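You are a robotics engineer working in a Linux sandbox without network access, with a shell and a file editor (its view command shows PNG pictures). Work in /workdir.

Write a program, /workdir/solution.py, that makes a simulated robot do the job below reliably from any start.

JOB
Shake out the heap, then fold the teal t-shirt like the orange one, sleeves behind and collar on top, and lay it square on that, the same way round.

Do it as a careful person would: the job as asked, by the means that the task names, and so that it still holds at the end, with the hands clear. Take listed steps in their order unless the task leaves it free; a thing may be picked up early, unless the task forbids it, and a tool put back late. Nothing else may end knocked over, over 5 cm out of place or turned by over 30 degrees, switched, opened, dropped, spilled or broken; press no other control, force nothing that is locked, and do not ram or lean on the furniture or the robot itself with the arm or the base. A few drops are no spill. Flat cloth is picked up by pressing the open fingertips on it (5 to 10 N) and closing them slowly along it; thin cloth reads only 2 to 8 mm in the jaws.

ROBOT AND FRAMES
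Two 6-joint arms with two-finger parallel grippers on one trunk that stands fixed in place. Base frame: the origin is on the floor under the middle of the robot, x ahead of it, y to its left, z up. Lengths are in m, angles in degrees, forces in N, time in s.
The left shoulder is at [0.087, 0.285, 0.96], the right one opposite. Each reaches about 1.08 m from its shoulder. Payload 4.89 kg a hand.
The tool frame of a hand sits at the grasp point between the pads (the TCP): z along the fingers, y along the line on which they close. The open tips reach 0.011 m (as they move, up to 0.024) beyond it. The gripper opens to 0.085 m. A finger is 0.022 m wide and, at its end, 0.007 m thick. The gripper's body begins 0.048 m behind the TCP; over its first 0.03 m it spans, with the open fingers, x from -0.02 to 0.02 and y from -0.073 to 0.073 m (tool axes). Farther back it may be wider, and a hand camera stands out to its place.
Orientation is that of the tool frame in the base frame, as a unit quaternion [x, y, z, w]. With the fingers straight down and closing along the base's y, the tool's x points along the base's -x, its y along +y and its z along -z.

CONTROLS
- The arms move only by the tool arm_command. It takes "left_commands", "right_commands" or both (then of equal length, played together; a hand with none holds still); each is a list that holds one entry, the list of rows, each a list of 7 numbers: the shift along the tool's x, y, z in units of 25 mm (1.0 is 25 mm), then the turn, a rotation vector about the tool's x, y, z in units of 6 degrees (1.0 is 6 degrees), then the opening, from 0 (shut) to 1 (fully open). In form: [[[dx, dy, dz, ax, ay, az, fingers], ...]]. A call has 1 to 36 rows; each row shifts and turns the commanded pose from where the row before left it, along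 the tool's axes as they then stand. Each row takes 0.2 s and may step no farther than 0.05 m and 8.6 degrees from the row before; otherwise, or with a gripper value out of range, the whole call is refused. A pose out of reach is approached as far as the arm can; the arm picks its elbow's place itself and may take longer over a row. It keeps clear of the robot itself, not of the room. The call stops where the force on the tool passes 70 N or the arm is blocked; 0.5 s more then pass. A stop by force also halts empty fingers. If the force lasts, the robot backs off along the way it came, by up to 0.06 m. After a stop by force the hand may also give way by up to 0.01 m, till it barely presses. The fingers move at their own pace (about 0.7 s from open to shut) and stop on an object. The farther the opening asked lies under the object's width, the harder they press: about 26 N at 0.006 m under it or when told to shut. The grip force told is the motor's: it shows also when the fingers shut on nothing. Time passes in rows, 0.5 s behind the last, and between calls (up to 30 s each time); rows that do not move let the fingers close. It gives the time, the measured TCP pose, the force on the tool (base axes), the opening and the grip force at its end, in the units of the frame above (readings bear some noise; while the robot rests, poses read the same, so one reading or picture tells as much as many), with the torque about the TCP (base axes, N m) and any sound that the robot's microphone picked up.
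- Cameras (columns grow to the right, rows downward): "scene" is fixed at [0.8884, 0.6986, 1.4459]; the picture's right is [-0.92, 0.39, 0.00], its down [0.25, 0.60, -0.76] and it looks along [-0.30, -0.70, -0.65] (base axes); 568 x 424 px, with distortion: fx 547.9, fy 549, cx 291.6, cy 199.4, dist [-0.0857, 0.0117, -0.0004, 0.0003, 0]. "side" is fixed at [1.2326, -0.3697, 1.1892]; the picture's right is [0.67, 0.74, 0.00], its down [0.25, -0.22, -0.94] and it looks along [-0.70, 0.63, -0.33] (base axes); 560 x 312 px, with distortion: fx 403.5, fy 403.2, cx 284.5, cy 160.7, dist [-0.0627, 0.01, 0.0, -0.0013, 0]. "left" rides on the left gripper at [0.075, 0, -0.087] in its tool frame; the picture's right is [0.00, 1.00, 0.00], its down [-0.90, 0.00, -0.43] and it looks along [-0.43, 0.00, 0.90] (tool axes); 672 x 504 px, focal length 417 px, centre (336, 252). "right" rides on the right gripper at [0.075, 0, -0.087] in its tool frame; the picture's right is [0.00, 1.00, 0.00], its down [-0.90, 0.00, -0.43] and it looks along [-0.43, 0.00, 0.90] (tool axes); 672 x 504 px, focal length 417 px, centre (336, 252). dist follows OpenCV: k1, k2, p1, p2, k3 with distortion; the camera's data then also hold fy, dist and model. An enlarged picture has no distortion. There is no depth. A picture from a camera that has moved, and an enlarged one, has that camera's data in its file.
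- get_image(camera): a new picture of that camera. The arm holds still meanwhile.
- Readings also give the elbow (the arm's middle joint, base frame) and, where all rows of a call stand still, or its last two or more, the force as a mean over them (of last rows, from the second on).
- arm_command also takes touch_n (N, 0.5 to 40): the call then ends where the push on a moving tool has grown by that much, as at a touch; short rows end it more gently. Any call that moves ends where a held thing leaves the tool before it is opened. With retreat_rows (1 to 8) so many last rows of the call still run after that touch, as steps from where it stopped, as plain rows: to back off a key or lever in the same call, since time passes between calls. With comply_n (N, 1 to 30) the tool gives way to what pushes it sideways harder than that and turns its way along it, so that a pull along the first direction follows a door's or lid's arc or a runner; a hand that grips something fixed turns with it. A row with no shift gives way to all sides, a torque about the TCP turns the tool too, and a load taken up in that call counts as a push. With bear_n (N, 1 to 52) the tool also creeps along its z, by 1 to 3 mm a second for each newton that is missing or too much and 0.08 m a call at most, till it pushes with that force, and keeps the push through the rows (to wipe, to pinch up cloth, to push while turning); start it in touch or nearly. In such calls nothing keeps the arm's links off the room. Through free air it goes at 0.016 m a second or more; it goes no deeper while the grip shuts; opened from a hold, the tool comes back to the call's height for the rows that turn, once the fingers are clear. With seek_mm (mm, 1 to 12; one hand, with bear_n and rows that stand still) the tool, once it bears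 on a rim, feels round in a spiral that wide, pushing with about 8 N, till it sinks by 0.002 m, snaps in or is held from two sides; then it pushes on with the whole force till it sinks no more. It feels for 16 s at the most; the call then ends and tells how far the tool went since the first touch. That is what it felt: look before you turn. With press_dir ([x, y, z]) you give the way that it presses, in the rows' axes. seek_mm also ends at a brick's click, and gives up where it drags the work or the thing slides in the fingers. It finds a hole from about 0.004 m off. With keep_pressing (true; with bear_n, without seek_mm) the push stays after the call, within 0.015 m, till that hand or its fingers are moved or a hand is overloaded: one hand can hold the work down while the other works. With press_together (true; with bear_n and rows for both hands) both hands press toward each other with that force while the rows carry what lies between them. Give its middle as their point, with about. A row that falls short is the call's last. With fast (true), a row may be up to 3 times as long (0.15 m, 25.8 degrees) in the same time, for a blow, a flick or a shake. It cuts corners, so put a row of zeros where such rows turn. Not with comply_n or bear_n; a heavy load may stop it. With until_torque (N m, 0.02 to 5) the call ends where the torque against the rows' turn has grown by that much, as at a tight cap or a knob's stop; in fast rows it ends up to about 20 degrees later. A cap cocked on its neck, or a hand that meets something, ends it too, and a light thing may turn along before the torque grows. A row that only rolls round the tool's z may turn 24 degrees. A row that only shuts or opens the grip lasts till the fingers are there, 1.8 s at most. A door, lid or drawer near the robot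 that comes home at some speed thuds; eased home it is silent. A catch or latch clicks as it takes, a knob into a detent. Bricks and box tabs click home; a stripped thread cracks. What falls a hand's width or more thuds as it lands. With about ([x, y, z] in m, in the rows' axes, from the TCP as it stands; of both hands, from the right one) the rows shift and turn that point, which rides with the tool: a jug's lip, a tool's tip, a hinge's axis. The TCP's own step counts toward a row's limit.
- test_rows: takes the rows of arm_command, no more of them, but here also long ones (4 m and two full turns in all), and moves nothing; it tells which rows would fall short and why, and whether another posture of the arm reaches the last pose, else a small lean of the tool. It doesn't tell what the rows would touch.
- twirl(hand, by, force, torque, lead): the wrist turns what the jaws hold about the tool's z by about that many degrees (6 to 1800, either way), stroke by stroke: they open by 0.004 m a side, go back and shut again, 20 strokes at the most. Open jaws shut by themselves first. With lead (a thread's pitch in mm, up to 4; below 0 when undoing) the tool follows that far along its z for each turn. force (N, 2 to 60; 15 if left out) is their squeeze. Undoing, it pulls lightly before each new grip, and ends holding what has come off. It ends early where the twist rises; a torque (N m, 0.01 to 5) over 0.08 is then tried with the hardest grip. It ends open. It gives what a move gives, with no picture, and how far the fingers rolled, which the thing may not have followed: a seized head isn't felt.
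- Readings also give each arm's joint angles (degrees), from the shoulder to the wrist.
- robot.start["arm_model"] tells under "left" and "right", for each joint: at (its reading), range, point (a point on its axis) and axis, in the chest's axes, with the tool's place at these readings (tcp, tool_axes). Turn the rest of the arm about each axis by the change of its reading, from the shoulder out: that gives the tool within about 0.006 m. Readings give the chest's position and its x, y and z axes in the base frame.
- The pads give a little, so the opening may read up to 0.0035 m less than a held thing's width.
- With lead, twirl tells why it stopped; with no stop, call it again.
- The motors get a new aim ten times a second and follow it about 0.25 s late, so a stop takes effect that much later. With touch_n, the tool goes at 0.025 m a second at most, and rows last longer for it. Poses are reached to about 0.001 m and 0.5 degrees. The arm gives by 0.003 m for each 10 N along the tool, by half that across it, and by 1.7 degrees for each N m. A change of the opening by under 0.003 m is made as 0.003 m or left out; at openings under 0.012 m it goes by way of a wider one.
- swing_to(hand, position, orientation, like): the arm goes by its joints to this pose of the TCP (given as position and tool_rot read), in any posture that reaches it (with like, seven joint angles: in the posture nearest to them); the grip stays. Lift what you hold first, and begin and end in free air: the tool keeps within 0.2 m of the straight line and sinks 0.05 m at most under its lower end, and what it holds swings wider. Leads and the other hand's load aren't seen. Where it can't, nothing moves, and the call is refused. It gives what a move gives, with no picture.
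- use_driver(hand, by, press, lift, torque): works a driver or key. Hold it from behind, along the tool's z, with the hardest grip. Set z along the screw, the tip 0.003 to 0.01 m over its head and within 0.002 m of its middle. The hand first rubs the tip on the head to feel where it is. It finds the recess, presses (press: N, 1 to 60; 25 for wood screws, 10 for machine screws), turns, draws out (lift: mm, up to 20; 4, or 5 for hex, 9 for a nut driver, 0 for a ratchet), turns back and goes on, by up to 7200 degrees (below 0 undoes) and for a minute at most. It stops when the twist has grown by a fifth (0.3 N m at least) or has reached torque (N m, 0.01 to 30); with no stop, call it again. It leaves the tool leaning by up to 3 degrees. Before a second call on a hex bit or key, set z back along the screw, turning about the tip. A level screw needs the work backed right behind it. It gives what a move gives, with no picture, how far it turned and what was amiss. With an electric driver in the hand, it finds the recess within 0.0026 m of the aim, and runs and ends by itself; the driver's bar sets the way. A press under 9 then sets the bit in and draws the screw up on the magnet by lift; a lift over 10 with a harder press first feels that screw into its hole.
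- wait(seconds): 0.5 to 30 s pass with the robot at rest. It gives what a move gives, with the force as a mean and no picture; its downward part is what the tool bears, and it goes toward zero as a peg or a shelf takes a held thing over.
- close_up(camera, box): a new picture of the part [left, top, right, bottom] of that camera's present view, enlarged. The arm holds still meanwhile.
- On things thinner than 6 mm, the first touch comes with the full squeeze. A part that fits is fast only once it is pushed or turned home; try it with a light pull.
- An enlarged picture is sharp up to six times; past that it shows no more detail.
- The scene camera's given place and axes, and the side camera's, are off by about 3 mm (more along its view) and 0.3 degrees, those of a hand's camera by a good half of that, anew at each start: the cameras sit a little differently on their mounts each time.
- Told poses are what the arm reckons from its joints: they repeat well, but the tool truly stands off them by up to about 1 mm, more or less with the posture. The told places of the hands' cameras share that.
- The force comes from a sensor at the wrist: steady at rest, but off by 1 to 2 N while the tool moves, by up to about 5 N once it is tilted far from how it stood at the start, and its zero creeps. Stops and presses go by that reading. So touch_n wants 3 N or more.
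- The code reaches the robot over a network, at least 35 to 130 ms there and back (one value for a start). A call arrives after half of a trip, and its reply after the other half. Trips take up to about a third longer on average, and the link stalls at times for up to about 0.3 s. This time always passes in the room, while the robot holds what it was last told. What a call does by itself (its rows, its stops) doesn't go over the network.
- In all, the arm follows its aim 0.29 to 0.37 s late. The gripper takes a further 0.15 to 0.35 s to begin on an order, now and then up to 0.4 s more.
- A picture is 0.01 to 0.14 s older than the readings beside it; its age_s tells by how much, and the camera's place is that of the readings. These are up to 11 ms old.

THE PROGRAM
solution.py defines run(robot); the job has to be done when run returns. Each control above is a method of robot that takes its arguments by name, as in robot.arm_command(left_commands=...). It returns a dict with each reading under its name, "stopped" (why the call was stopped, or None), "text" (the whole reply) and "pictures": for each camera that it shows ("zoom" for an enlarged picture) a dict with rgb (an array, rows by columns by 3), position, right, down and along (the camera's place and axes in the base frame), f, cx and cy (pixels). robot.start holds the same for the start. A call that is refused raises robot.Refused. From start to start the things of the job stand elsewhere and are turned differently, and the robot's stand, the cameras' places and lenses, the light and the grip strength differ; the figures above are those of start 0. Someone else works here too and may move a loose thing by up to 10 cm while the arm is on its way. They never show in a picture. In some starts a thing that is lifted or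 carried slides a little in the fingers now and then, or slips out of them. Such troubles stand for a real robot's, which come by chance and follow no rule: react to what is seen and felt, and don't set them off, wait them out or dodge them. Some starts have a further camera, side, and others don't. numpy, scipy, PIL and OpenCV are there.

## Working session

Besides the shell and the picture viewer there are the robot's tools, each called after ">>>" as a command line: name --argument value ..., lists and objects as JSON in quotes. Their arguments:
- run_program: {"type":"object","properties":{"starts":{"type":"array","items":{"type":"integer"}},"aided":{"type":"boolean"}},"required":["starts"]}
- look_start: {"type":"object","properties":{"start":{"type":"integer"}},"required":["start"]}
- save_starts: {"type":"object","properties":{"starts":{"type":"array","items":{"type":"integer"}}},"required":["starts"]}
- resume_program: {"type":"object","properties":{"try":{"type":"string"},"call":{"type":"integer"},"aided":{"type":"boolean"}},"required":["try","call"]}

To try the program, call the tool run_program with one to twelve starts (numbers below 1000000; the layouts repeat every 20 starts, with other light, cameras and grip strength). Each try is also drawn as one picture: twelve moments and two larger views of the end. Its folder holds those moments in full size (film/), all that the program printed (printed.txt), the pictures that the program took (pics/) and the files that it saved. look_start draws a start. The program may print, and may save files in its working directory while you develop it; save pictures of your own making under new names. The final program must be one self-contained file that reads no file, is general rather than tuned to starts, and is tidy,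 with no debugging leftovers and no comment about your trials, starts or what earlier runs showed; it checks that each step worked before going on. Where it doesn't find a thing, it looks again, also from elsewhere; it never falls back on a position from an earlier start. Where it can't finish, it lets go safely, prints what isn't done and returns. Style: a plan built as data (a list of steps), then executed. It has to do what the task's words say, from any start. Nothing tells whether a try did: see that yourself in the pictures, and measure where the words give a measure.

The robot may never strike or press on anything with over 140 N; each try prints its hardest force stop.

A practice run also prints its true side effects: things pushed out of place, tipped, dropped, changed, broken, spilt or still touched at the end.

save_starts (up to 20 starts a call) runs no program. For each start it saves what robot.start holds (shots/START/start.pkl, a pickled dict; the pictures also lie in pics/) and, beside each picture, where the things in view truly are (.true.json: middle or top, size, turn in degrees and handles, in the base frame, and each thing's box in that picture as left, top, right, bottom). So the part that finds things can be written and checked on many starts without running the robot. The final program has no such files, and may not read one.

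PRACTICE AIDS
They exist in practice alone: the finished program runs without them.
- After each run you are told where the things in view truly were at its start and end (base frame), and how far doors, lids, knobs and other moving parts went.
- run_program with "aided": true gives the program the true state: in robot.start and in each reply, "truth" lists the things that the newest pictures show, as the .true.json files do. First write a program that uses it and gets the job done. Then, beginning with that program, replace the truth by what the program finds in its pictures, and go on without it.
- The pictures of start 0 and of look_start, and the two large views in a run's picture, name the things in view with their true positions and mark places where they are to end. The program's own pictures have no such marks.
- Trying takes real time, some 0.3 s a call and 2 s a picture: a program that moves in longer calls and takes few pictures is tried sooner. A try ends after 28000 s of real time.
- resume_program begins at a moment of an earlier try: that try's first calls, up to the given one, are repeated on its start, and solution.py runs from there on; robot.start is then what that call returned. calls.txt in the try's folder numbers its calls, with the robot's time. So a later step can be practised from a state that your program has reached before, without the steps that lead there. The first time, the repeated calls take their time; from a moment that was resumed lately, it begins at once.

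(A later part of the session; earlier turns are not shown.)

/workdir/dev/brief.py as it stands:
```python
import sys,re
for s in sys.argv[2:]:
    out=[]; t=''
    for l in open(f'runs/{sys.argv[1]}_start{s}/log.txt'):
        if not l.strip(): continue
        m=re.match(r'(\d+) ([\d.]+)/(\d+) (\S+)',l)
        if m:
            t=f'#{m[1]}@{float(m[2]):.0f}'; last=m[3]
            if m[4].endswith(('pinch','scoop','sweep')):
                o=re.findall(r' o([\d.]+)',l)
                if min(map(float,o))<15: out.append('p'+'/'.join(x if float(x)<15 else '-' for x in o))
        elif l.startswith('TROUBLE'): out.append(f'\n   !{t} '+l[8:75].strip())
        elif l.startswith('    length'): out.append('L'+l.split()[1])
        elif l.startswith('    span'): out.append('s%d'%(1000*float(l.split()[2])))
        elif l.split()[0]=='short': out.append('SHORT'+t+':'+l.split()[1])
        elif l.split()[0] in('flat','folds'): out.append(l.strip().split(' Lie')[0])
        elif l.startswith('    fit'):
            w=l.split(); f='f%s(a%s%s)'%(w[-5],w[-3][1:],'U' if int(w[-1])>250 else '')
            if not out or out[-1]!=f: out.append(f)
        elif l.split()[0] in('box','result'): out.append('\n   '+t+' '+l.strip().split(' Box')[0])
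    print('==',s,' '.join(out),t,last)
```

View /workdir/mine/m.png

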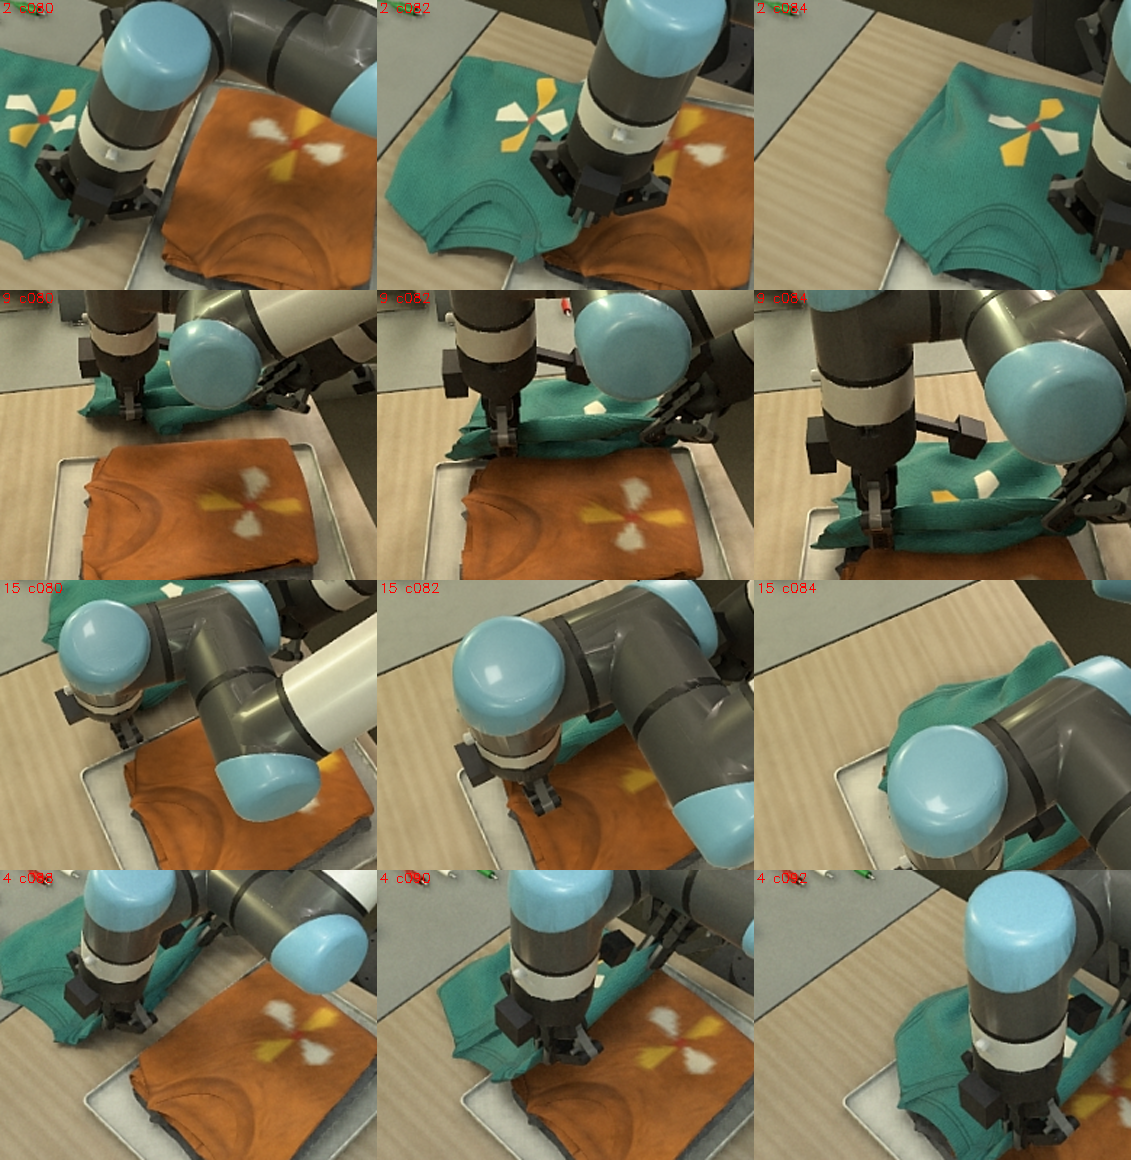

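```bash
cd /workdir; for f in dev/job_v1.py dev/job_v2.py dev/job_v3.py dev/job_v4.py dev/job_v5.py; do echo "== $f"; grep -A1 -E '^    def (fold|tuck|lay|flip|turn|half|carry_to|put|set|drag|climb|sweep|scoop|grip)' $f | grep -v '^--' | cut -c1-170; done; for f in dev/e[1-7].py; do echo "== $f"; head -c 900 $f; done; ls *.md notes* 2>/dev/null
```

```text
== dev/job_v1.py
    def lay_stretched(self, length):
        """Stretches the cloth between the hands and lays it on the table, away from the robot."""
== dev/job_v2.py
    def lay_stretched(self, length):
        """Stretches the cloth between the hands and lays it on the table, away from the robot."""
    def fold_first_side(self):
        lie, corner = self.flat_side()
    def fold_over(self, targets, heights, leans):
        """Carries what the hands hold over in an arc and sets it down; all arguments by hand."""
    def fold_second_side(self):
        lie, corner = self.flat_side()
    def fold_in_half(self):
        box = Box.around(self.view.points, self.lie.turn + 180)
    def lay_on_pile(self):
        box = Box.around(self.view.points, self.lie.turn + 180)
== dev/job_v3.py
    def lay_flat(self, hem_u):
        """Shakes the shirt by a sleeve and the hem corner under it, and draws it out toward the robot."""
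    def fold_far_side(self):
        """Holds the far fold line, so that the sleeve drops behind, and lays the shirt away from the robot."""
    def fold_near_side(self):
        """Lifts the near fold line till the sleeve hangs free, and lays the shirt back over it."""
    def fold_in_half(self):
        """Lifts the strip by its middle, so that the hem drops behind, and lays it down collar away."""
    def fold_over(self, targets, heights, leans):
        paths = {}
    def scoop(self, edge, out, depth):
        """Slides a finger of the left hand under the folded shirt's edge and shuts on all its layers."""
    def lay_on_pile(self):
        way = VAR['carry']
== dev/job_v4.py
    def scoop(self, edges, depth, surface=TABLE_Z):
        """Slides a finger under an edge of the folded shirt and shuts on all its layers; the poses lean inward."""
    def fold_first_side(self):
        """Lifts the far fold line, so that the sleeve drops behind, and lays the shirt on its chest."""
    def fold_over(self, ends, heights):
        """Carries what each hand holds over in an arc of that height."""
    def fold_second_side(self):
        sleeve = self.see_one_side_folded()
    def fold_hem_up(self):
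        box = self.see_folded(0.007, self.lie.turn + 180, HEM[1])
    def turn_over(self):
        """Lifts the folded shirt by its open end and lays it down chest up, its collar away from the robot."""
    def lay_on_pile(self):
        """Takes the folded shirt by its left edge and draws it onto the pile, its other edge trailing."""
== dev/job_v5.py
    def scoop(self, edges, depth, surface=TABLE_Z):
        """Slides a finger under an edge of the folded shirt and shuts on all its layers; the poses lean inward."""
    def fold_far_side(self):
        """Lifts the far fold line, so that the sleeve drops behind, and lays the shirt away from the robot."""
    def fold_near_side(self):
        """Lifts the near fold line till the sleeve hangs free, and lays the shirt back over it."""
    def tuck_hem(self):
        """Lifts the strip near its end till the hem hangs free, and lays it back over that."""
    def fold_in_half(self):
        """Draws the chest over the tucked hem, so that the whole lower half rolls behind."""
    def turn_round(self):
        """Turns the folded shirt on the table till its collar points away from the robot."""
    def sweep(self, box, gap=0.05):
        """Pins the folded shirt with one finger, and sweeps all layers of its left edge against that with the other."""
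    def lay_on_pile(self):
        """Takes the folded shirt by its left edge and draws it onto the pile, its other edge trailing."""
== dev/e1.py
def run(robot):
    b = Bot(robot)
    print(robot.start.keys())
    b.move(left=([0.72, 0.45, 1.30], ori(0, 25, 0), 1), right=([0.62, -0.12, 1.30], ori(0, 25, 0), 1))
    print(b.last['text']); print(b.last.keys(), b.last.get('pictures', {}).keys())
    b.look('left'); b.look('right')
    print(b.last['text'])
    b.move(left=([0.85, 0.55, 1.0], ori(0, 25, 0), 1))
    b.look('left')
    b.move(left=[([0.78, 0.22, 1.0], ori(0), 1), ([0.78, 0.22, 0.82], ori(0), 1)])
    b.look('left')
    b.move(left=(None, None, 0), rows=5)
    b.move(left=([0.70, 0.2, 1.35], ori(0), 0))
    b.look('scene'); b.look('side')
    b.move(right=([0.45, -0.2, 1.05], ori(0, 80, 55), 1))
    b.look('right')
== dev/e2.py
BASE = {'left': np.array([0.06, 0.42]), 'right': np.array([0.06, -0.42])}
def heading(h, p):
    d = np.array(p[:2])-BASE[h]; return np.degrees(np.arctan2(d[1], d[0]))
def side_ori(h, p, lean=80):
    a = heading(h, p) + (10 if h == 'right' else -10); return ori(a, lean, a)
def watch(b, h, target, dist=0.42):
    a = heading(h, target) + (10 if h == 'right' else -10); u = np.array([np.cos(np.radians(a)), np.sin(np.radians(a)), 0])
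    return (np.array(target)-u*dist+[0, 0, 0.04], ori(a, 62, a), 1)
def air_grasp(b, h, p):
    R = side_ori(h, p); p = np.array(p)
    b.move(**{h: [(p-R[:, 2]*0.12, R, 1)]}, step=0.09, turn=15, fast=True, tag='pre')
    b.move(**{h: [(p, R, 1)]}, step=0.04, tag='in')
    b.move(**{h: (None, None, 0)}, tag='shut')
def run(robot):
    b = Bot(robot)
    variant = int(b.pos('left')[0] > 0.6)
    print('variant', variant)
    c = np.array(b.teal()['centre'])
    == dev/e3.py
def run(robot):
    b = Bot(robot)
    RL, RR = ori(0, 30, 0), ori(0, 30, 20)
    b.move(left=[([0.62, 0.37, 1.08], RL), ([0.70, 0.37, 0.93], RL), ([0.90, 0.37, 0.80], RL)], right=[([0.62, -0.12, 1.08], RR), ([0.70, -0.12, 0.93], RR), ([0.90, -0.12, 0.80], RR)], step=0.05, tag='lay')
    b.move(right=[([0.90, -0.12, 0.81], RR, 0.6), ([0.90, -0.12, 0.82], RR, 0.6), ([0.8, -0.1, 0.95], RR, 1)], rows=2, tag='release')
    overhead(b, 0.68, 0.08, 1.2, 'right')
    b.look('scene')
    oc = np.array(b.teal()['own_corners']); c = np.array(b.teal()['centre'])
    d = c[:2]-oc[2, :2]; d /= np.linalg.norm(d); p = oc[2, :2]+0.02*d
    b.move(right=([*p, 0.92], reach_ori('right', p, 0), 0.5), step=0.1, turn=18, fast=True)
    pinch(b, {'right': (p, reach_ori('right', p, 0))})
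    b.look('right')
    RL, RR = ori(0, 30, 0), ori(0, 30, 20)
    b.move(left=[([0.85, 0.37, 0.9], RL), ([0.75, 0.36, 1.22],== dev/e4.py

def run(robot):
    robot = Spy(robot); j = Job(robot); a = j.arms
    try:
        a.move({'left': [OVER_PILE], 'right': [RIGHT_ASIDE]}, step=0.13); a.picture('left')
        v = j.look()
        h = j.lift_heap(v)
        n = j.take_lowest(OTHER[h], 0.33); j.hand_over(OTHER[h], n)
        n = j.take_lowest(h, 0.48); note('length', n)
        j.lay_stretched(n)
        v = j.look(); lie = fit_lie(v.cloth, v.seen, HANGING_CREASES); side = j.side_to_take(lie); note('side', side, v.area)
        if side is None: return
        j.lift_by_side(v, lie, side); j.shake(); a.picture('left'); a.picture('scene')
        top = j.side_hold(0.56, 0.53, 25); mid = j.side_hold(0.945, 0.125, 25); end = j.side_hold(1.05, 0.125, 25)
        end['left'][2] = TABLE_Z+0.035; end['right'][0] = 0.955; 
        a.move({h: [top[h], mid[h], end[h]] for h in HANDS})
        j.let_go(*HANDS)
        v = j.look(); == dev/e5.py

VARS = {
 2:  (0, .10,  'corner', 2, 'edge'),
 5:  (1, .10,  'across', 2, 'scoop'),
 7:  (0, .085, 'corner', 1, 'edge'),
 9:  (1, .085, 'across', 2, 'collar'),
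 11: (1, .10,  'corner', 2, 'scoop'),
 13: (0, .10,  'across', 2, 'edge'),
 14: (1, .085, 'corner', 1, 'scoop'),
 15: (1, .10,  'corner', 2, 'collar'),
 19: (0, .085, 'across', 1, 'collar'),
 0:  (1, .085, 'corner', 2, 'edge'),
 4:  (0, .10,  'corner', 2, 'scoop'),
 6:  (1, .10,  'across', 1, 'edge')}
VAR = {}
def run(robot):
    k = layout(robot)
    VAR.update(zip(('tight', 'hem_u', 'hem_pinch', 'half', 'carry'), VARS[k]), fold_v=0.228, heap=(0.105, 0.06) if k in (4, 6) else (0.085, OPEN))
    note(k, VAR)
    robot = Spy(robot); robot.limit = 200; j = Job(robot)
    try:
        j.find_pile()
        for n in range(2):
            try:
                j.open_heap(); break
            except Trouble as e:
                note('== dev/e6.py

VARS = {
 2:  ('M', .19, .006, .022, .042, 'sled', 20, .03),
 5:  ('M', .19, .006, .022, .042, 'sled', 45, .03),
 7:  ('M', .21, .010, .028, .05, 'sled', 70, .03),
 9:  ('V', .19, .006, .022, .042, 'flip', 0, .03),
 11: ('M', .21, .010, .022, .05, 'sled', 20, .02),
 13: ('M', .19, .010, .028, .042, 'sled', 35, .02),
 14: ('V', .19, .006, .022, .042, 'flip', 0, .02),
 19: ('M', .21, .006, .022, .042, 'sled', 55, .03),
 0:  ('M', .19, .006, .018, .05, 'sled', 30, .03),
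 1:  ('M', .21, .010, .022, .042, 'sled', 45, .02),
 4:  ('V', .19, .006, .022, .042, 'flip', 0, .03),
 6:  ('M', .19, .010, .022, .05, 'sled', 25, .03)}
VAR = {}
def run(robot):
    k = layout(robot)
    VAR.update(zip(('path', 'tuck', 'taut', 'inset', 'gap', 'carry', 'slope', 'depth'), VARS[k]))
    note(k, VAR)
    robot = Spy(robot); robot.limit = 215; j = Job(robot)
    M = VAR['path'] == 'M'
    plan = [j.find_pile, j== dev/e7.py

VARS = {
 2:  ('side', .036, .05, 1, .018, .92, .02, .06),
 5:  ('end', .036, .05, 1, .018, .92, .014, .10),
 7:  ('side', .036, .05, 0, .018, .92, .014, .10),
 9:  ('end', .042, .042, 0, .018, .85, .02, .06),
 11: ('side', .036, .05, 1, .028, .92, .014, .08),
 13: ('end', .042, .05, 1, .028, .85, .02, .08),
 14: ('end', .03, .05, 0, .028, .92, .014, .06),
 19: ('side', .036, .05, 1, .018, .85, .02, .10),
 0:  ('end', .036, .042, 1, .018, .92, .02, .08),
 1:  ('side', .036, .05, 0, .018, .85, .02, .08),
 4:  ('side', .036, .05, 1, .028, .92, .02, .06),
 6:  ('end', .036, .05, 0, .018, .92, .02, .10)}
VAR = {}
def run(robot):
    k = layout(robot)
    VAR.update(zip(('flip', 'v', 'gap', 'brush', 'cuff', 'arc', 'hem_in', 'rise'), VARS[k]))
    note(k, VAR)
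    robot = Spy(robot); robot.limit = 250
    for s in PLAN[-3:]: s.back_to = None
    try: execute(Job(robot), robot)
    except Time
```

```bash
cd /workdir; for s in 7 19 11 6 2 9; do echo == $s; grep -E 'see_folded.look PIC|see_far_fold.look PIC' runs/014_start$s/log.txt | cut -c1-220; done; grep -E 'turn_round' runs/014_start8/log.txt runs/014_start11/log.txt | cut -c1-260;  python3 - <<'E'
import cv2,glob,numpy as np
ims=[]
for s in (2,9,15,4,7,19):
    f=sorted(glob.glob(f'runs/014_start{s}/c*side_view*left.png'))[0]
    im=cv2.resize(cv2.imread(f),(504,378)); cv2.putText(im,f'{s}',(2,12),0,.45,(0,0,255),1); ims.append(im)
cv2.imwrite('mine/m.png',np.vstack([np.hstack(ims[:3]),np.hstack(ims[3:])]))
E
```

```text
== 7
59 see_far_fold.look PIC left [[[0.597, -0.112, 0.742], [0.817, -0.113, 0.745], [0.723, 0.255, 0.741], [0.551, 0.249, 0.68]], [0.765, 0.365, 0.742], 0.761, 0.74]
65 see_folded.look PIC left [[[0.711, -0.113, 0.743], [0.808, -0.11, 0.751], [0.719, 0.257, 0.741], [0.76, 0.255, 0.745]], [0.772, 0.364, 0.742], 0.767, 0.56]
71 see_folded.look PIC left [[[0.697, 0.021, 0.745], [0.815, 0.05, 0.743], [0.722, 0.24, 0.741], [0.763, 0.238, 0.745]], [0.777, 0.346, 0.742], 0.781, 0.44]
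77 see_folded.look PIC left [[[0.709, -0.045, 0.755], [0.832, -0.069, 0.767], [0.757, -0.045, 0.742], [0.795, -0.058, 0.752]], [0.804, 0.045, 0.742], 0.781, 0.29]
82 see_folded.look PIC left [[[0.765, 0.054, 0.744], [0.749, -0.07, 0.761], [0.779, 0.004, 0.741], [0.763, -0.034, 0.749]], [0.869, -0.053, 0.742], 0.781, 0.3]
91 see_folded.look PIC left [[[0.765, 0.054, 0.744], [0.749, -0.07, 0.761], [0.779, 0.004, 0.741], [0.763, -0.034, 0.749]], [0.869, -0.053, 0.742], 0.781, 0.3]
== 19
67 see_far_fold.look PIC left [[[0.594, -0.112, 0.742], [0.812, -0.11, 0.744], [0.736, 0.265, 0.742], [0.551, 0.261, 0.661]], [0.754, 0.365, 0.751], 0.759, 0.75]
73 see_folded.look PIC left [[[0.711, -0.107, 0.753], [0.801, -0.105, 0.743], [0.732, 0.264, 0.741], [0.802, 0.259, 0.745]], [0.76, 0.368, 0.749], 0.762, 0.55]
79 see_folded.look PIC left [[[0.705, 0.073, 0.742], [0.816, 0.066, 0.742], [0.734, 0.25, 0.741], [0.806, 0.243, 0.745]], [0.762, 0.352, 0.742], 0.774, 0.45]
85 see_folded.look PIC left [[[0.722, 0.006, 0.742], [0.823, -0.045, 0.76], [0.753, -0.013, 0.752], [0.821, -0.031, 0.764]], [0.778, 0.066, 0.742], 0.779, 0.29]
90 see_folded.look PIC left [[[0.894, 0.059, 0.742], [0.868, -0.051, 0.758], [0.88, 0.021, 0.748], [0.882, -0.046, 0.763]], [0.963, 0.022, 0.742], 0.779, 0.29]
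99 see_folded.look PIC left [[[0.894, 0.059, 0.742], [0.868, -0.051, 0.758], [0.88, 0.021, 0.748], [0.882, -0.046, 0.763]], [0.963, 0.022, 0.742], 0.779, 0.29]
== 11
77 see_far_fold.look PIC left [[[0.598, -0.12, 0.745], [0.869, -0.107, 0.742], [0.754, 0.249, 0.741], [0.552, 0.242, 0.66]], [0.744, 0.351, 0.742], 0.765, 0.78]
83 see_folded.look PIC left [[[0.733, -0.118, 0.742], [0.869, -0.107, 0.742], [0.75, 0.246, 0.741], [0.806, 0.252, 0.745]], [0.749, 0.349, 0.742], 0.768, 0.55]
89 see_folded.look PIC left [[[0.732, -0.102, 0.742], [0.869, -0.044, 0.742], [0.753, 0.237, 0.741], [0.812, 0.237, 0.745]], [0.754, 0.334, 0.742], 0.777, 0.5]
95 see_folded.look PIC left [[[0.745, -0.109, 0.741], [0.888, -0.078, 0.741], [0.791, -0.046, 0.757], [0.83, -0.038, 0.755]], [0.779, 0.04, 0.742], 0.782, 0.3]
== 6
102 see_far_fold.look PIC left [[[0.586, -0.113, 0.749], [0.831, -0.098, 0.742], [0.747, 0.258, 0.741], [0.553, 0.252, 0.654]], [0.744, 0.361, 0.742], 0.763, 0.77]
108 see_folded.look PIC left [[[0.721, -0.113, 0.742], [0.823, -0.099, 0.742], [0.743, 0.262, 0.741], [0.79, 0.257, 0.745]], [0.746, 0.361, 0.748], 0.77, 0.55]
114 see_folded.look PIC left [[[0.739, -0.082, 0.742], [0.845, -0.046, 0.745], [0.748, 0.251, 0.741], [0.796, 0.242, 0.745]], [0.745, 0.344, 0.742], 0.779, 0.51]
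120 see_folded.look PIC left [[[0.719, -0.057, 0.741], [0.832, -0.084, 0.741], [0.789, -0.035, 0.756], [0.805, -0.04, 0.765]], [0.769, 0.038, 0.743], 0.779, 0.31]
== 2
51 see_far_fold.look PIC left [[[0.584, -0.103, 0.753], [0.824, -0.098, 0.742], [0.755, 0.255, 0.741], [0.551, 0.26, 0.662]], [0.754, 0.362, 0.742], 0.762, 0.77]
57 see_folded.look PIC left [[[0.718, -0.103, 0.742], [0.824, -0.1, 0.742], [0.752, 0.253, 0.744], [0.791, 0.268, 0.745]], [0.76, 0.363, 0.742], 0.769, 0.55]
63 see_folded.look PIC left [[[0.724, -0.043, 0.742], [0.816, -0.044, 0.742], [0.774, -0.036, 0.751], [0.759, -0.006, 0.753]], [0.76, 0.046, 0.742], 0.779, 0.31]
68 see_folded.look PIC left [[[0.833, 0.015, 0.742], [0.851, -0.067, 0.741], [0.846, -0.029, 0.751], [0.876, -0.014, 0.751]], [0.928, -0.007, 0.742], 0.777, 0.31]
77 see_folded.look PIC left [[[0.833, 0.015, 0.742], [0.851, -0.067, 0.741], [0.846, -0.029, 0.751], [0.876, -0.014, 0.751]], [0.928, -0.007, 0.742], 0.777, 0.31]
== 9
51 see_far_fold.look PIC left [[[0.585, -0.109, 0.749], [0.819, -0.113, 0.742], [0.765, 0.258, 0.741], [0.563, 0.252, 0.666]], [0.756, 0.356, 0.742], 0.763, 0.77]
57 see_folded.look PIC left [[[0.716, -0.113, 0.742], [0.819, -0.113, 0.742], [0.764, 0.256, 0.741], [0.795, 0.253, 0.753]], [0.76, 0.356, 0.742], 0.77, 0.55]
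63 see_folded.look PIC left [[[0.708, -0.027, 0.742], [0.824, -0.035, 0.741], [0.784, -0.031, 0.748], [0.771, -0.027, 0.763]], [0.772, 0.047, 0.742], 0.782, 0.31]
68 see_folded.look PIC left [[[0.789, 0.032, 0.742], [0.782, -0.083, 0.741], [0.782, -0.043, 0.747], [0.787, -0.03, 0.762]], [0.861, -0.038, 0.742], 0.776, 0.31]
77 see_folded.look PIC left [[[0.789, 0.032, 0.742], [0.782, -0.083, 0.741], [0.782, -0.043, 0.747], [0.787, -0.03, 0.762]], [0.861, -0.038, 0.742], 0.776, 0.31]
runs/014_start8/log.txt:89 205.4/2646 turn_round.come_down | L 725,-14,765 o85.5 F1,0,4 | R 831,-120,763 o85.3 F1,0,2 
runs/014_start8/log.txt:90 210.7/2747 execute.turn_round | L 850,31,765 o85.3 F0,1,4 | R 759,-87,757 o86.3 F1,4,7 
runs/014_start8/log.txt:91 211.8/2758 execute.turn_round | L 850,31,838 o85.3 F0,-1,0 | R 759,-88,836 o85.3 F0,1,0 stopped in row 2 (right hand): the held thing left the tool; the commanded pose is now the measured one
runs/014_start8/log.txt:  File "solution.py", line 855, in turn_round
runs/014_start11/log.txt:96 269.8/3301 turn_round.come_down | L 740,-15,763 o85.3 F0,0,2 | R 851,-124,763 o85.3 F0,0,1 
runs/014_start11/log.txt:97 276.2/3380 execute.turn_round | L 809,18,758 o85.3 F0,1,2 | R 696,-79,756 o86.4 F1,2,9 
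runs/014_start11/log.txt:98 277.4/3393 execute.turn_round | L 809,18,840 o85.3 F0,0,0 | R 695,-80,835 o85.3 F0,0,1 stopped in row 2 (right hand): the held thing left the tool; the commanded pose is now the measured one
runs/014_start11/log.txt:  File "solution.py", line 855, in turn_round
```

View /workdir/mine/m.png

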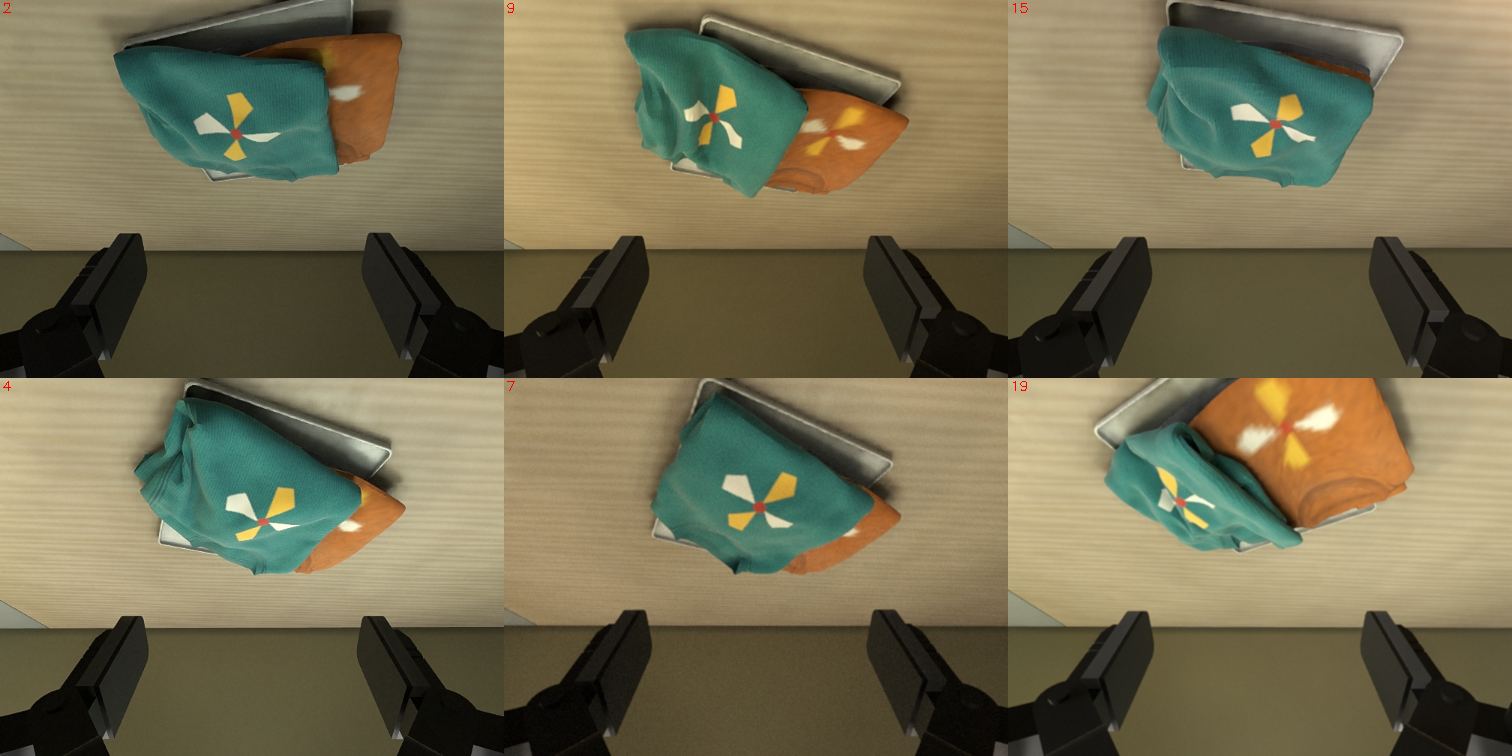

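```bash
cd /workdir; python3 dev/brief.py 010 2 5 7 9 11 13 14 19 0 1 4 6 | cut -c1-420; sed -n '/# ---- folding/,/# ---- onto\|def lay_on_pile/p' dev/job_v4.py;  python3 mine/o2.py 010 'see_folded|one_side|result' 0.5 0.002 2 5 7 9 11 13 14 19 0 1 4 6
```

```text
== 2 f10.7(a.031) L0.227 L0.461 f7.5(a.096) p-/3.2 p3.7/3.2 f3.8(a.141) p3.2/6.4 f3.6(a.144U) flat [0.499, 87.595, -92.636, 0.703, 0.33, 0.144] f3.6(a.144U) flat [0.499, 87.595, -92.636, 0.703, 0.33, 0.144] p3.2/3.2 p3.7/3.2 p8.0/8.5 p4.4/- 
   #86@188 result [0.003, -0.009, -5.0, 0.228, 0.282] #88@190 2587
== 5 f10.7(a.029) L0.226 L0.465 f7.5(a.047) 
   !#26@50 Trouble('no sleeve lies free') f6.6(a.05) p-/1.9 L0.358 L0.406 L0.423 L0.493 f9.1(a.111) 
   !#69@132 Trouble('no sleeve lies free') f5.7(a.052) p-/4.4 L0.405 L0.428 L0.471 f3.4(a.089) p-/1.9 p6.3/1.9 
   !#107@219 TimeUp() #107@219 3262
== 7 f10.5(a.03) L0.235 L0.478 f3.7(a.1) p-/2.4 p3.6/2.4 f7.0(a.129) p3.6/7.6 f9.1(a.135U) 
   !#46@101 Trouble('no sleeve lies free') f4.1(a.135U) p3.2/- L0.469 f2.9(a.086) p-/3.6 p3.6/3.6 f2.3(a.161U) flat [0.498, 92.588, -96.147, 0.747, 0.335, 0.161] f2.3(a.161U) flat [0.498, 92.588, -96.147, 0.747, 0.335, 0.161] p4.0/4.0 p3.6/8.8 
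   !#98@216 TimeUp() #98@216 3017
== 9 f10.7(a.03) L0.228 L0.471 f8.1(a.087) p-/1.4 p7.9/1.4 f8.8(a.087) 
   !#36@75 Trouble('no sleeve lies free') f7.7(a.087) p3.2/- L0.464 f3.0(a.073) 
   !#54@111 Trouble('no sleeve lies free') f3.5(a.074) p-/6.1 L0.314 L0.388 L0.495 f10.8(a.074) 
   !#89@185 Trouble('no sleeve lies free') f7.5(a.074) p-/5.8 L0.401 
   !#103@217 TimeUp() #103@217 2939
== 11 f10.6(a.03) L0.222 L0.463 f6.0(a.054) 
   !#26@48 Trouble('no sleeve lies free') f5.4(a.054) p-/3.2 L0.329 L0.459 f7.4(a.091) p-/3.2 p6.9/3.2 f4.7(a.146) p2.8/4.3 f3.6(a.147U) flat [0.507, 89.387, -94.666, 0.718, 0.32, 0.147] f3.6(a.147U) flat [0.507, 89.387, -94.666, 0.718, 0.32, 0.147] p3.2/3.2 p3.6/4.1 p6.4/6.0 
   !#93@220 TimeUp() #93@220 2979
== 13 f10.7(a.029) L0.24 L0.49 f3.8(a.101) p-/3.6 p4.8/3.6 f3.7(a.125) p3.2/6.4 
   !#45@96 Trouble('stopped in row 2 (left hand): the force on the tool passed f3.3(a.118U) p2.8/- L0.469 
   !#58@120 Trouble('stopped in row 16 (right hand): the held thing left the to L0.482 f2.8(a.09U) p-/3.2 p2.8/3.2 f3.2(a.154U) flat [0.491, 93.378, -97.254, 0.743, 0.338, 0.154] f3.2(a.154U) flat [0.491, 93.378, -97.254, 0.743, 0.338, 0.154] p3.2/4.0 p3.6/3.2 
   !#98@215 TimeUp() #98@215 2815
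== 14 f10.6(a.03) L0.231 L0.464 f5.8(a.091) p-/2.1 p3.9/2.1 f2.0(a.159) p3.2/6.9 f3.3(a.164U) flat [0.514, 85.167, -88.303, 0.721, 0.36, 0.164] f3.3(a.164U) flat [0.514, 85.167, -88.303, 0.721, 0.36, 0.164] p3.2/6.4 f4.9(a.14) p5.3/4.4 p7.6/6.4 p7.1/- 
   #79@211 result [-0.005, -0.01, 12.0, 0.178, 0.181] #81@213 2856
== 19 f10.6(a.03) L0.229 L0.467 f4.8(a.098) p-/3.6 p3.6/3.6 f6.8(a.113) p3.2/6.5 f4.4(a.138U) flat [0.47, 90.347, -85.906, 0.695, 0.346, 0.138] f4.4(a.138U) flat [0.47, 90.347, -85.906, 0.695, 0.346, 0.138] p3.6/8.3 p3.6/4.0 p8.3/6.5 p6.1/- 
   #86@196 result [0.005, -0.002, -9.0, 0.238, 0.274] #88@198 2576
== 0 f10.5(a.03) 
   !#27@36 Trouble('the lowest tip of the hanging shirt could not be taken') 
   !#49@64 Trouble('the lowest tip of the hanging shirt could not be taken') 
   !#71@94 Trouble('the lowest tip of the hanging shirt could not be taken') 
   !#93@120 Trouble('the lowest tip of the hanging shirt could not be taken') 
   !#115@148 Trouble('the lowest tip of the hanging shirt could not be taken') 
   !#137@176 Trouble('the lowest tip of the hanging shirt could not be taken') 
   !#159@204 Trouble('the lowest tip of the hanging shirt could not be taken') 
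   !#168@216 TimeUp() #168@216 4243
== 1 f10.7(a.029) 
   !#27@36 Trouble('the lowest tip of the hanging shirt could not be taken') 
   !#49@63 Trouble('the lowest tip of the hanging shirt could not be taken') L0.209 L0.528 
   !#73@97 Trouble('stopped in row 6 (left hand): the held thing left the tool L0.466 f8.2(a.071) 
   !#86@124 Trouble('no sleeve lies free') f5.1(a.071) p-/1.7 L0.406 L0.455 f3.7(a.083) p-/3.1 p3.1/3.1 f7.2(a.129U) flat [0.436, 98.257, -91.461, 0.632, 0.315, 0.129] f7.2(a.129U) p3.1/4.5 
   !#126@224 TimeUp() #126@224 3208
== 4 f10.5(a.029) L0.211 L0.46 f7.9(a.06) 
   !#26@45 Trouble('no sleeve lies free') f7.1(a.06) p-/1.9 L0.475 f9.8(a.105U) 
   !#45@93 Trouble('no sleeve lies free') f3.3(a.106U) p3.3/- L0.489 f4.5(a.093) p-/3.3 p3.3/3.3 f3.4(a.142U) flat [0.455, 96.242, -102.154, 0.74, 0.342, 0.142] f3.4(a.142U) flat [0.455, 96.242, -102.154, 0.74, 0.342, 0.142] p3.7/3.7 f5.6(a.135) p6.3/6.7 p7.0/7.0 
   !#90@218 TimeUp() #90@218 2828
== 6 f10.5(a.029) 
   !#13@20 Trouble('stopped in row 10 (left hand): the held thing left the too L0.216 
   !#22@33 Trouble('stopped in row 7 (left hand): the held thing left the tool f8.4(a.058U) p-/3.2 L0.366 L0.482 f8.4(a.096U) p-/2.4 p3.2/2.4 f6.1(a.125U) p3.2/0.9 
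   !#64@134 Trouble('stopped in row 9 (right hand): the held thing left the too L0.442 L0.474 f8.2(a.115U) p-/2.7 p2.4/2.7 f7.7(a.098) p2.7/0.0 
   !#98@202 Missed('the right hand holds no cloth') f9.6(a.097) 
   !#102@207 Trouble('no sleeve lies free') f5.7(a.097) p3.2/- 
   !#108@218 TimeUp() #108@218 2874
    # ---- folding

    def fold_first_side(self):
        """Lifts the far fold line, so that the sleeve drops behind, and lays the shirt on its chest."""
        sleeve = self.see_flat_shirt()
        hem = sleeve.outline.at(sleeve.hem, HEM[0] - HEM_FOLD) - sleeve.lie.direction((0, 0.015))
        self.pinch_side(sleeve.lie, sleeve.shoulder_spot(SHOULDER_FOLD), hem)
        line, top = self.lift_line(SHOULDER_FOLD, HEM_FOLD, 0.455)
        self.draw_out(line, top, SHOULDER_FOLD - HEM_FOLD, HEM_FOLD + HEM[0], 0.62)

    def fold_over(self, ends, heights):
        """Carries what each hand holds over in an arc of that height."""
        starts = {h: self.arms.now(h) for h in ends}
        holds = []
        for angle in np.linspace(0, 180, 9)[1:]:
            part = np.repeat([(1 - unit(angle)[0]) / 2, angle / 180, KEEP], [2, 4, 1])
            holds.append({h: raised(p + part * (ends[h] - p), heights[h] * unit(angle)[1]) for h, p in starts.items()})
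        self.carry(holds, 0.04)

    def fold_second_side(self):
        sleeve = self.see_one_side_folded()
        lie, outline = sleeve.lie, sleeve.outline
        along = angle_of(outline.at(sleeve.cuff_low) - outline.at(sleeve.cuff))
        cuff = outline.at(sleeve.cuff, VAR['cuff']) + 0.02 * unit(along - 90)
        self.pinch({'left': pose(cuff, yaw=wrap(along + 90) - 90, gap=0.034),
                    'right': pose(outline.at(sleeve.hem) - lie.direction((VAR['hem_in'], 0.013)), yaw=wrap(lie.turn + 180), gap=0.034)})
        held = {'left': CUFF - 0.02 * unit(31) + VAR['cuff'] * unit(121), 'right': HEM - [VAR['hem_in'], 0.013]}
        folds = {'left': SHOULDER_FOLD + 0.002, 'right': HEM_FOLD - 0.006}
        ends, heights = {}, {}
        for hand, (u, v) in held.items():
            lean = 0 if VAR['brush'] else 50
            yaw = wrap(lie.turn + {'left': -25, 'right': 180}[hand]) if VAR['brush'] else self.arms.now(hand)[3]
            v = v if hand == 'left' else lie.in_pattern(self.arms.now(hand)[:2])[1]
            clear = 0.018 if not VAR['brush'] else {'left': 0.016, 'right': 0.01}[hand]
            ends[hand] = resting(pose(lie.place((2 * folds[hand] - u, v)), 0, yaw, (lean, 0), 0.03), TABLE_Z + clear)
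            heights[hand] = VAR['arc'] * (u - folds[hand])
        self.fold_over(ends, heights)
        self.arms.picture('scene')
        self.let_go(*HANDS, brush=lie.direction((-0.05, 0)) if VAR['brush'] else None)

    def fold_hem_up(self):
        box = self.see_folded(0.007, self.lie.turn + 180, HEM[1])
        lie = Lie(box.place(box.length / 2), box.ahead + 180)
        (low, high), shoulders = self.view.extent(lie, 0, 0.44), self.view.extent(lie, 0, 0.08)
        spots, ends = {}, {}
        for hand, u in {'left': high - 0.022, 'right': low + 0.022}.items():
            yaw, hem = wrap(box.ahead - 90), self.view.extent(lie, 1, u)[1]
            spots[hand] = pose(lie.place((u, hem - 0.02)), yaw=yaw, lean={'left': (0, 0), 'right': (35, 0)}[hand], gap=0.034)
            target = lie.place((u + shoulders.mean() - (low + high) / 2, 0.044))
            ends[hand] = resting(pose(target, 0, yaw, {'left': (0, -30), 'right': (35, 0)}[hand], 0.03), TABLE_Z + 0.018)
        self.pinch(spots, TABLE_Z + 0.007)
        self.fold_over(ends, {h: 0.13 for h in HANDS})
        self.let_go(*HANDS)

    def turn_over(self):
        """Lifts the folded shirt by its open end and lays it down chest up, its collar away from the robot."""
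        box = self.see_folded(0.012, self.lie.turn + 180, 0.245)
        lie, bar = Lie(box.place(box.length / 2), box.ahead + 180), wrap(box.ahead - 90)
        side = VAR['flip'] == 'side'
        v = 0.05 if side else VAR['v']
        low, high = self.view.extent(lie, 0, 0.06)
        if side:
            self.scoop({'left': pose(lie.place((high, v)), 0, bar - 90, -42 * unit(bar)),
                        'right': pose(lie.place((low, v)), 0, bar + 90, 45 * unit(bar))}, 0.02)
        else:
            self.pinch({'left': pose(lie.place((high - 0.025, v)), yaw=bar, lean=-10 * unit(bar), gap=VAR['gap']),
                        'right': pose(lie.place((low + 0.025, v)), yaw=bar, lean=25 * unit(bar), gap=VAR['gap'])}, TABLE_Z + 0.012)
        starts = {h: self.arms.now(h) for h in HANDS}
        half = np.linalg.norm(starts['left'][:2] - starts['right'][:2]) / 2 + 0.003
        first, hang = (starts['left'][:2] + starts['right'][:2]) / 2, box.length - v
        final = np.clip(self.pile.ahead, -15, 15) * 0

        def hold(middle, height, direction, flipped):
            inward = 45 if side else 15
            return {h: pose(middle + SIDE[h] * half * unit(direction), TABLE_Z + height,
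                            starts[h][3] + direction - bar + side * SIDE[h] * min(flipped, 172), -SIDE[h] * inward * unit(direction)) for h in HANDS}
        back, ahead = lie.direction((0, 1)), unit(final)
        fold = BUNDLE_AT - box.length / 2 * ahead
        up = [hold(first + back * hang * (1 - unit(a)[0]) * 0.8, 0.035 + (hang + 0.02) * unit(a)[1], bar, a) for a in (25, 55, 90)]
        self.carry(up, 0.04)
        self.arms.picture('scene')
        over = first + 0.8 * hang * back
        self.carry([hold(over + part * (fold - over), hang + 0.06, bar + part * (final + 90 - bar), 90) for part in (0.25, 0.5, 0.75, 1)], 0.04)
        self.arms.picture('scene')
        floor = 0.035 if side else 0.047
        self.carry([hold(fold + ahead * hang * -unit(a)[0], floor + (hang - 0.025) * unit(a)[1], final + 90, a) for a in (105, 130, 155, 180)], 0.035)
        self.arms.picture('scene')
        self.let_go(*HANDS, gap=0.035, brush=None if side else 0.055 * ahead)

    # ---- onto the pileTraceback (most recent call last):
  File "/workdir/mine/o2.py", line 17, in <module>
    W=max(max(r.shape[1] for r in rows),1500); packed=[]
          ~~~^^^^^^^^^^^^^^^^^^^^^^^^^^
ValueError: max() iterable argument is empty
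```

View /workdir/mine/m.png

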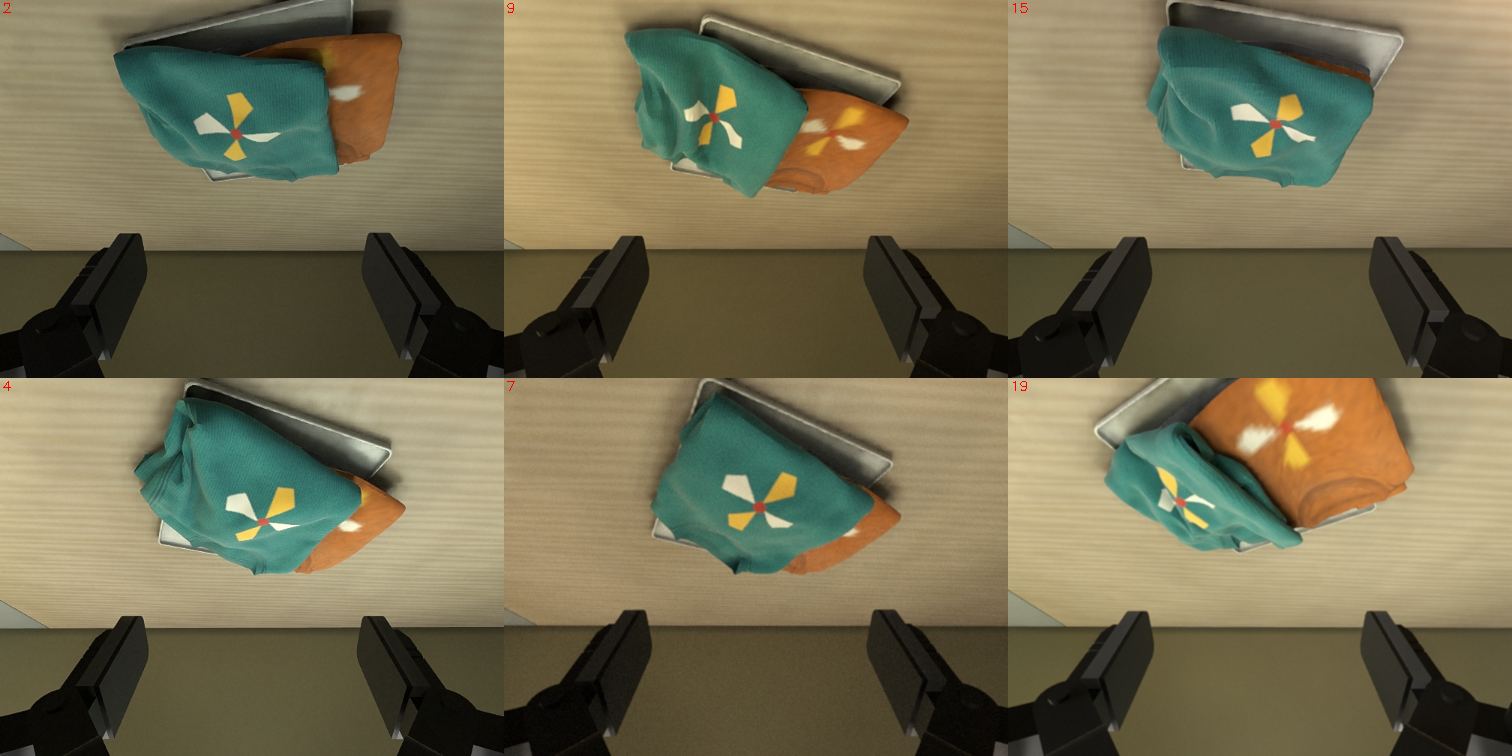

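```bash
cd /workdir; ls runs/011_start2/*.png | sed 's/.*\///' | tr '\n' ' '; python3 mine/o2.py 011 'look' 0.5 0.0021 2:-4,-3,-2,-1 9:-4,-3,-2,-1 6:-4,-3,-2,-1 14:-4,-3,-2,-1 11:-2,-1 4:-2,-1 7:-2,-1 1:-2,-1
```

```text
c002_see_pile.look_left.png c004_pick_up.look_left.png c008_open_heap.take_lowest_left.png c010_open_heap.take_lowest_left.png c012_open_heap.take_lowest_left.png c016_open_heap.take_lowest_right.png c018_open_heap.take_lowest_right.png c020_open_heap.take_lowest_right.png c025_see_sleeve.look_left.png c031_shake_out.shake_and_lay_scene.png c035_see_sleeve.look_left.png c041_spread.shake_and_lay_scene.png c045_see_sleeve.look_left.png c053_see_sleeve.look_left.png c057_execute.fold_second_side_scene.png c060_see_folded.look_left.png c066_see_folded.look_left.png c070_execute.turn_over_scene.png c072_execute.turn_over_scene.png c075_execute.turn_over_scene.png c078_see_pile.look_left.png c080_see_folded.look_left.png film.png 
```

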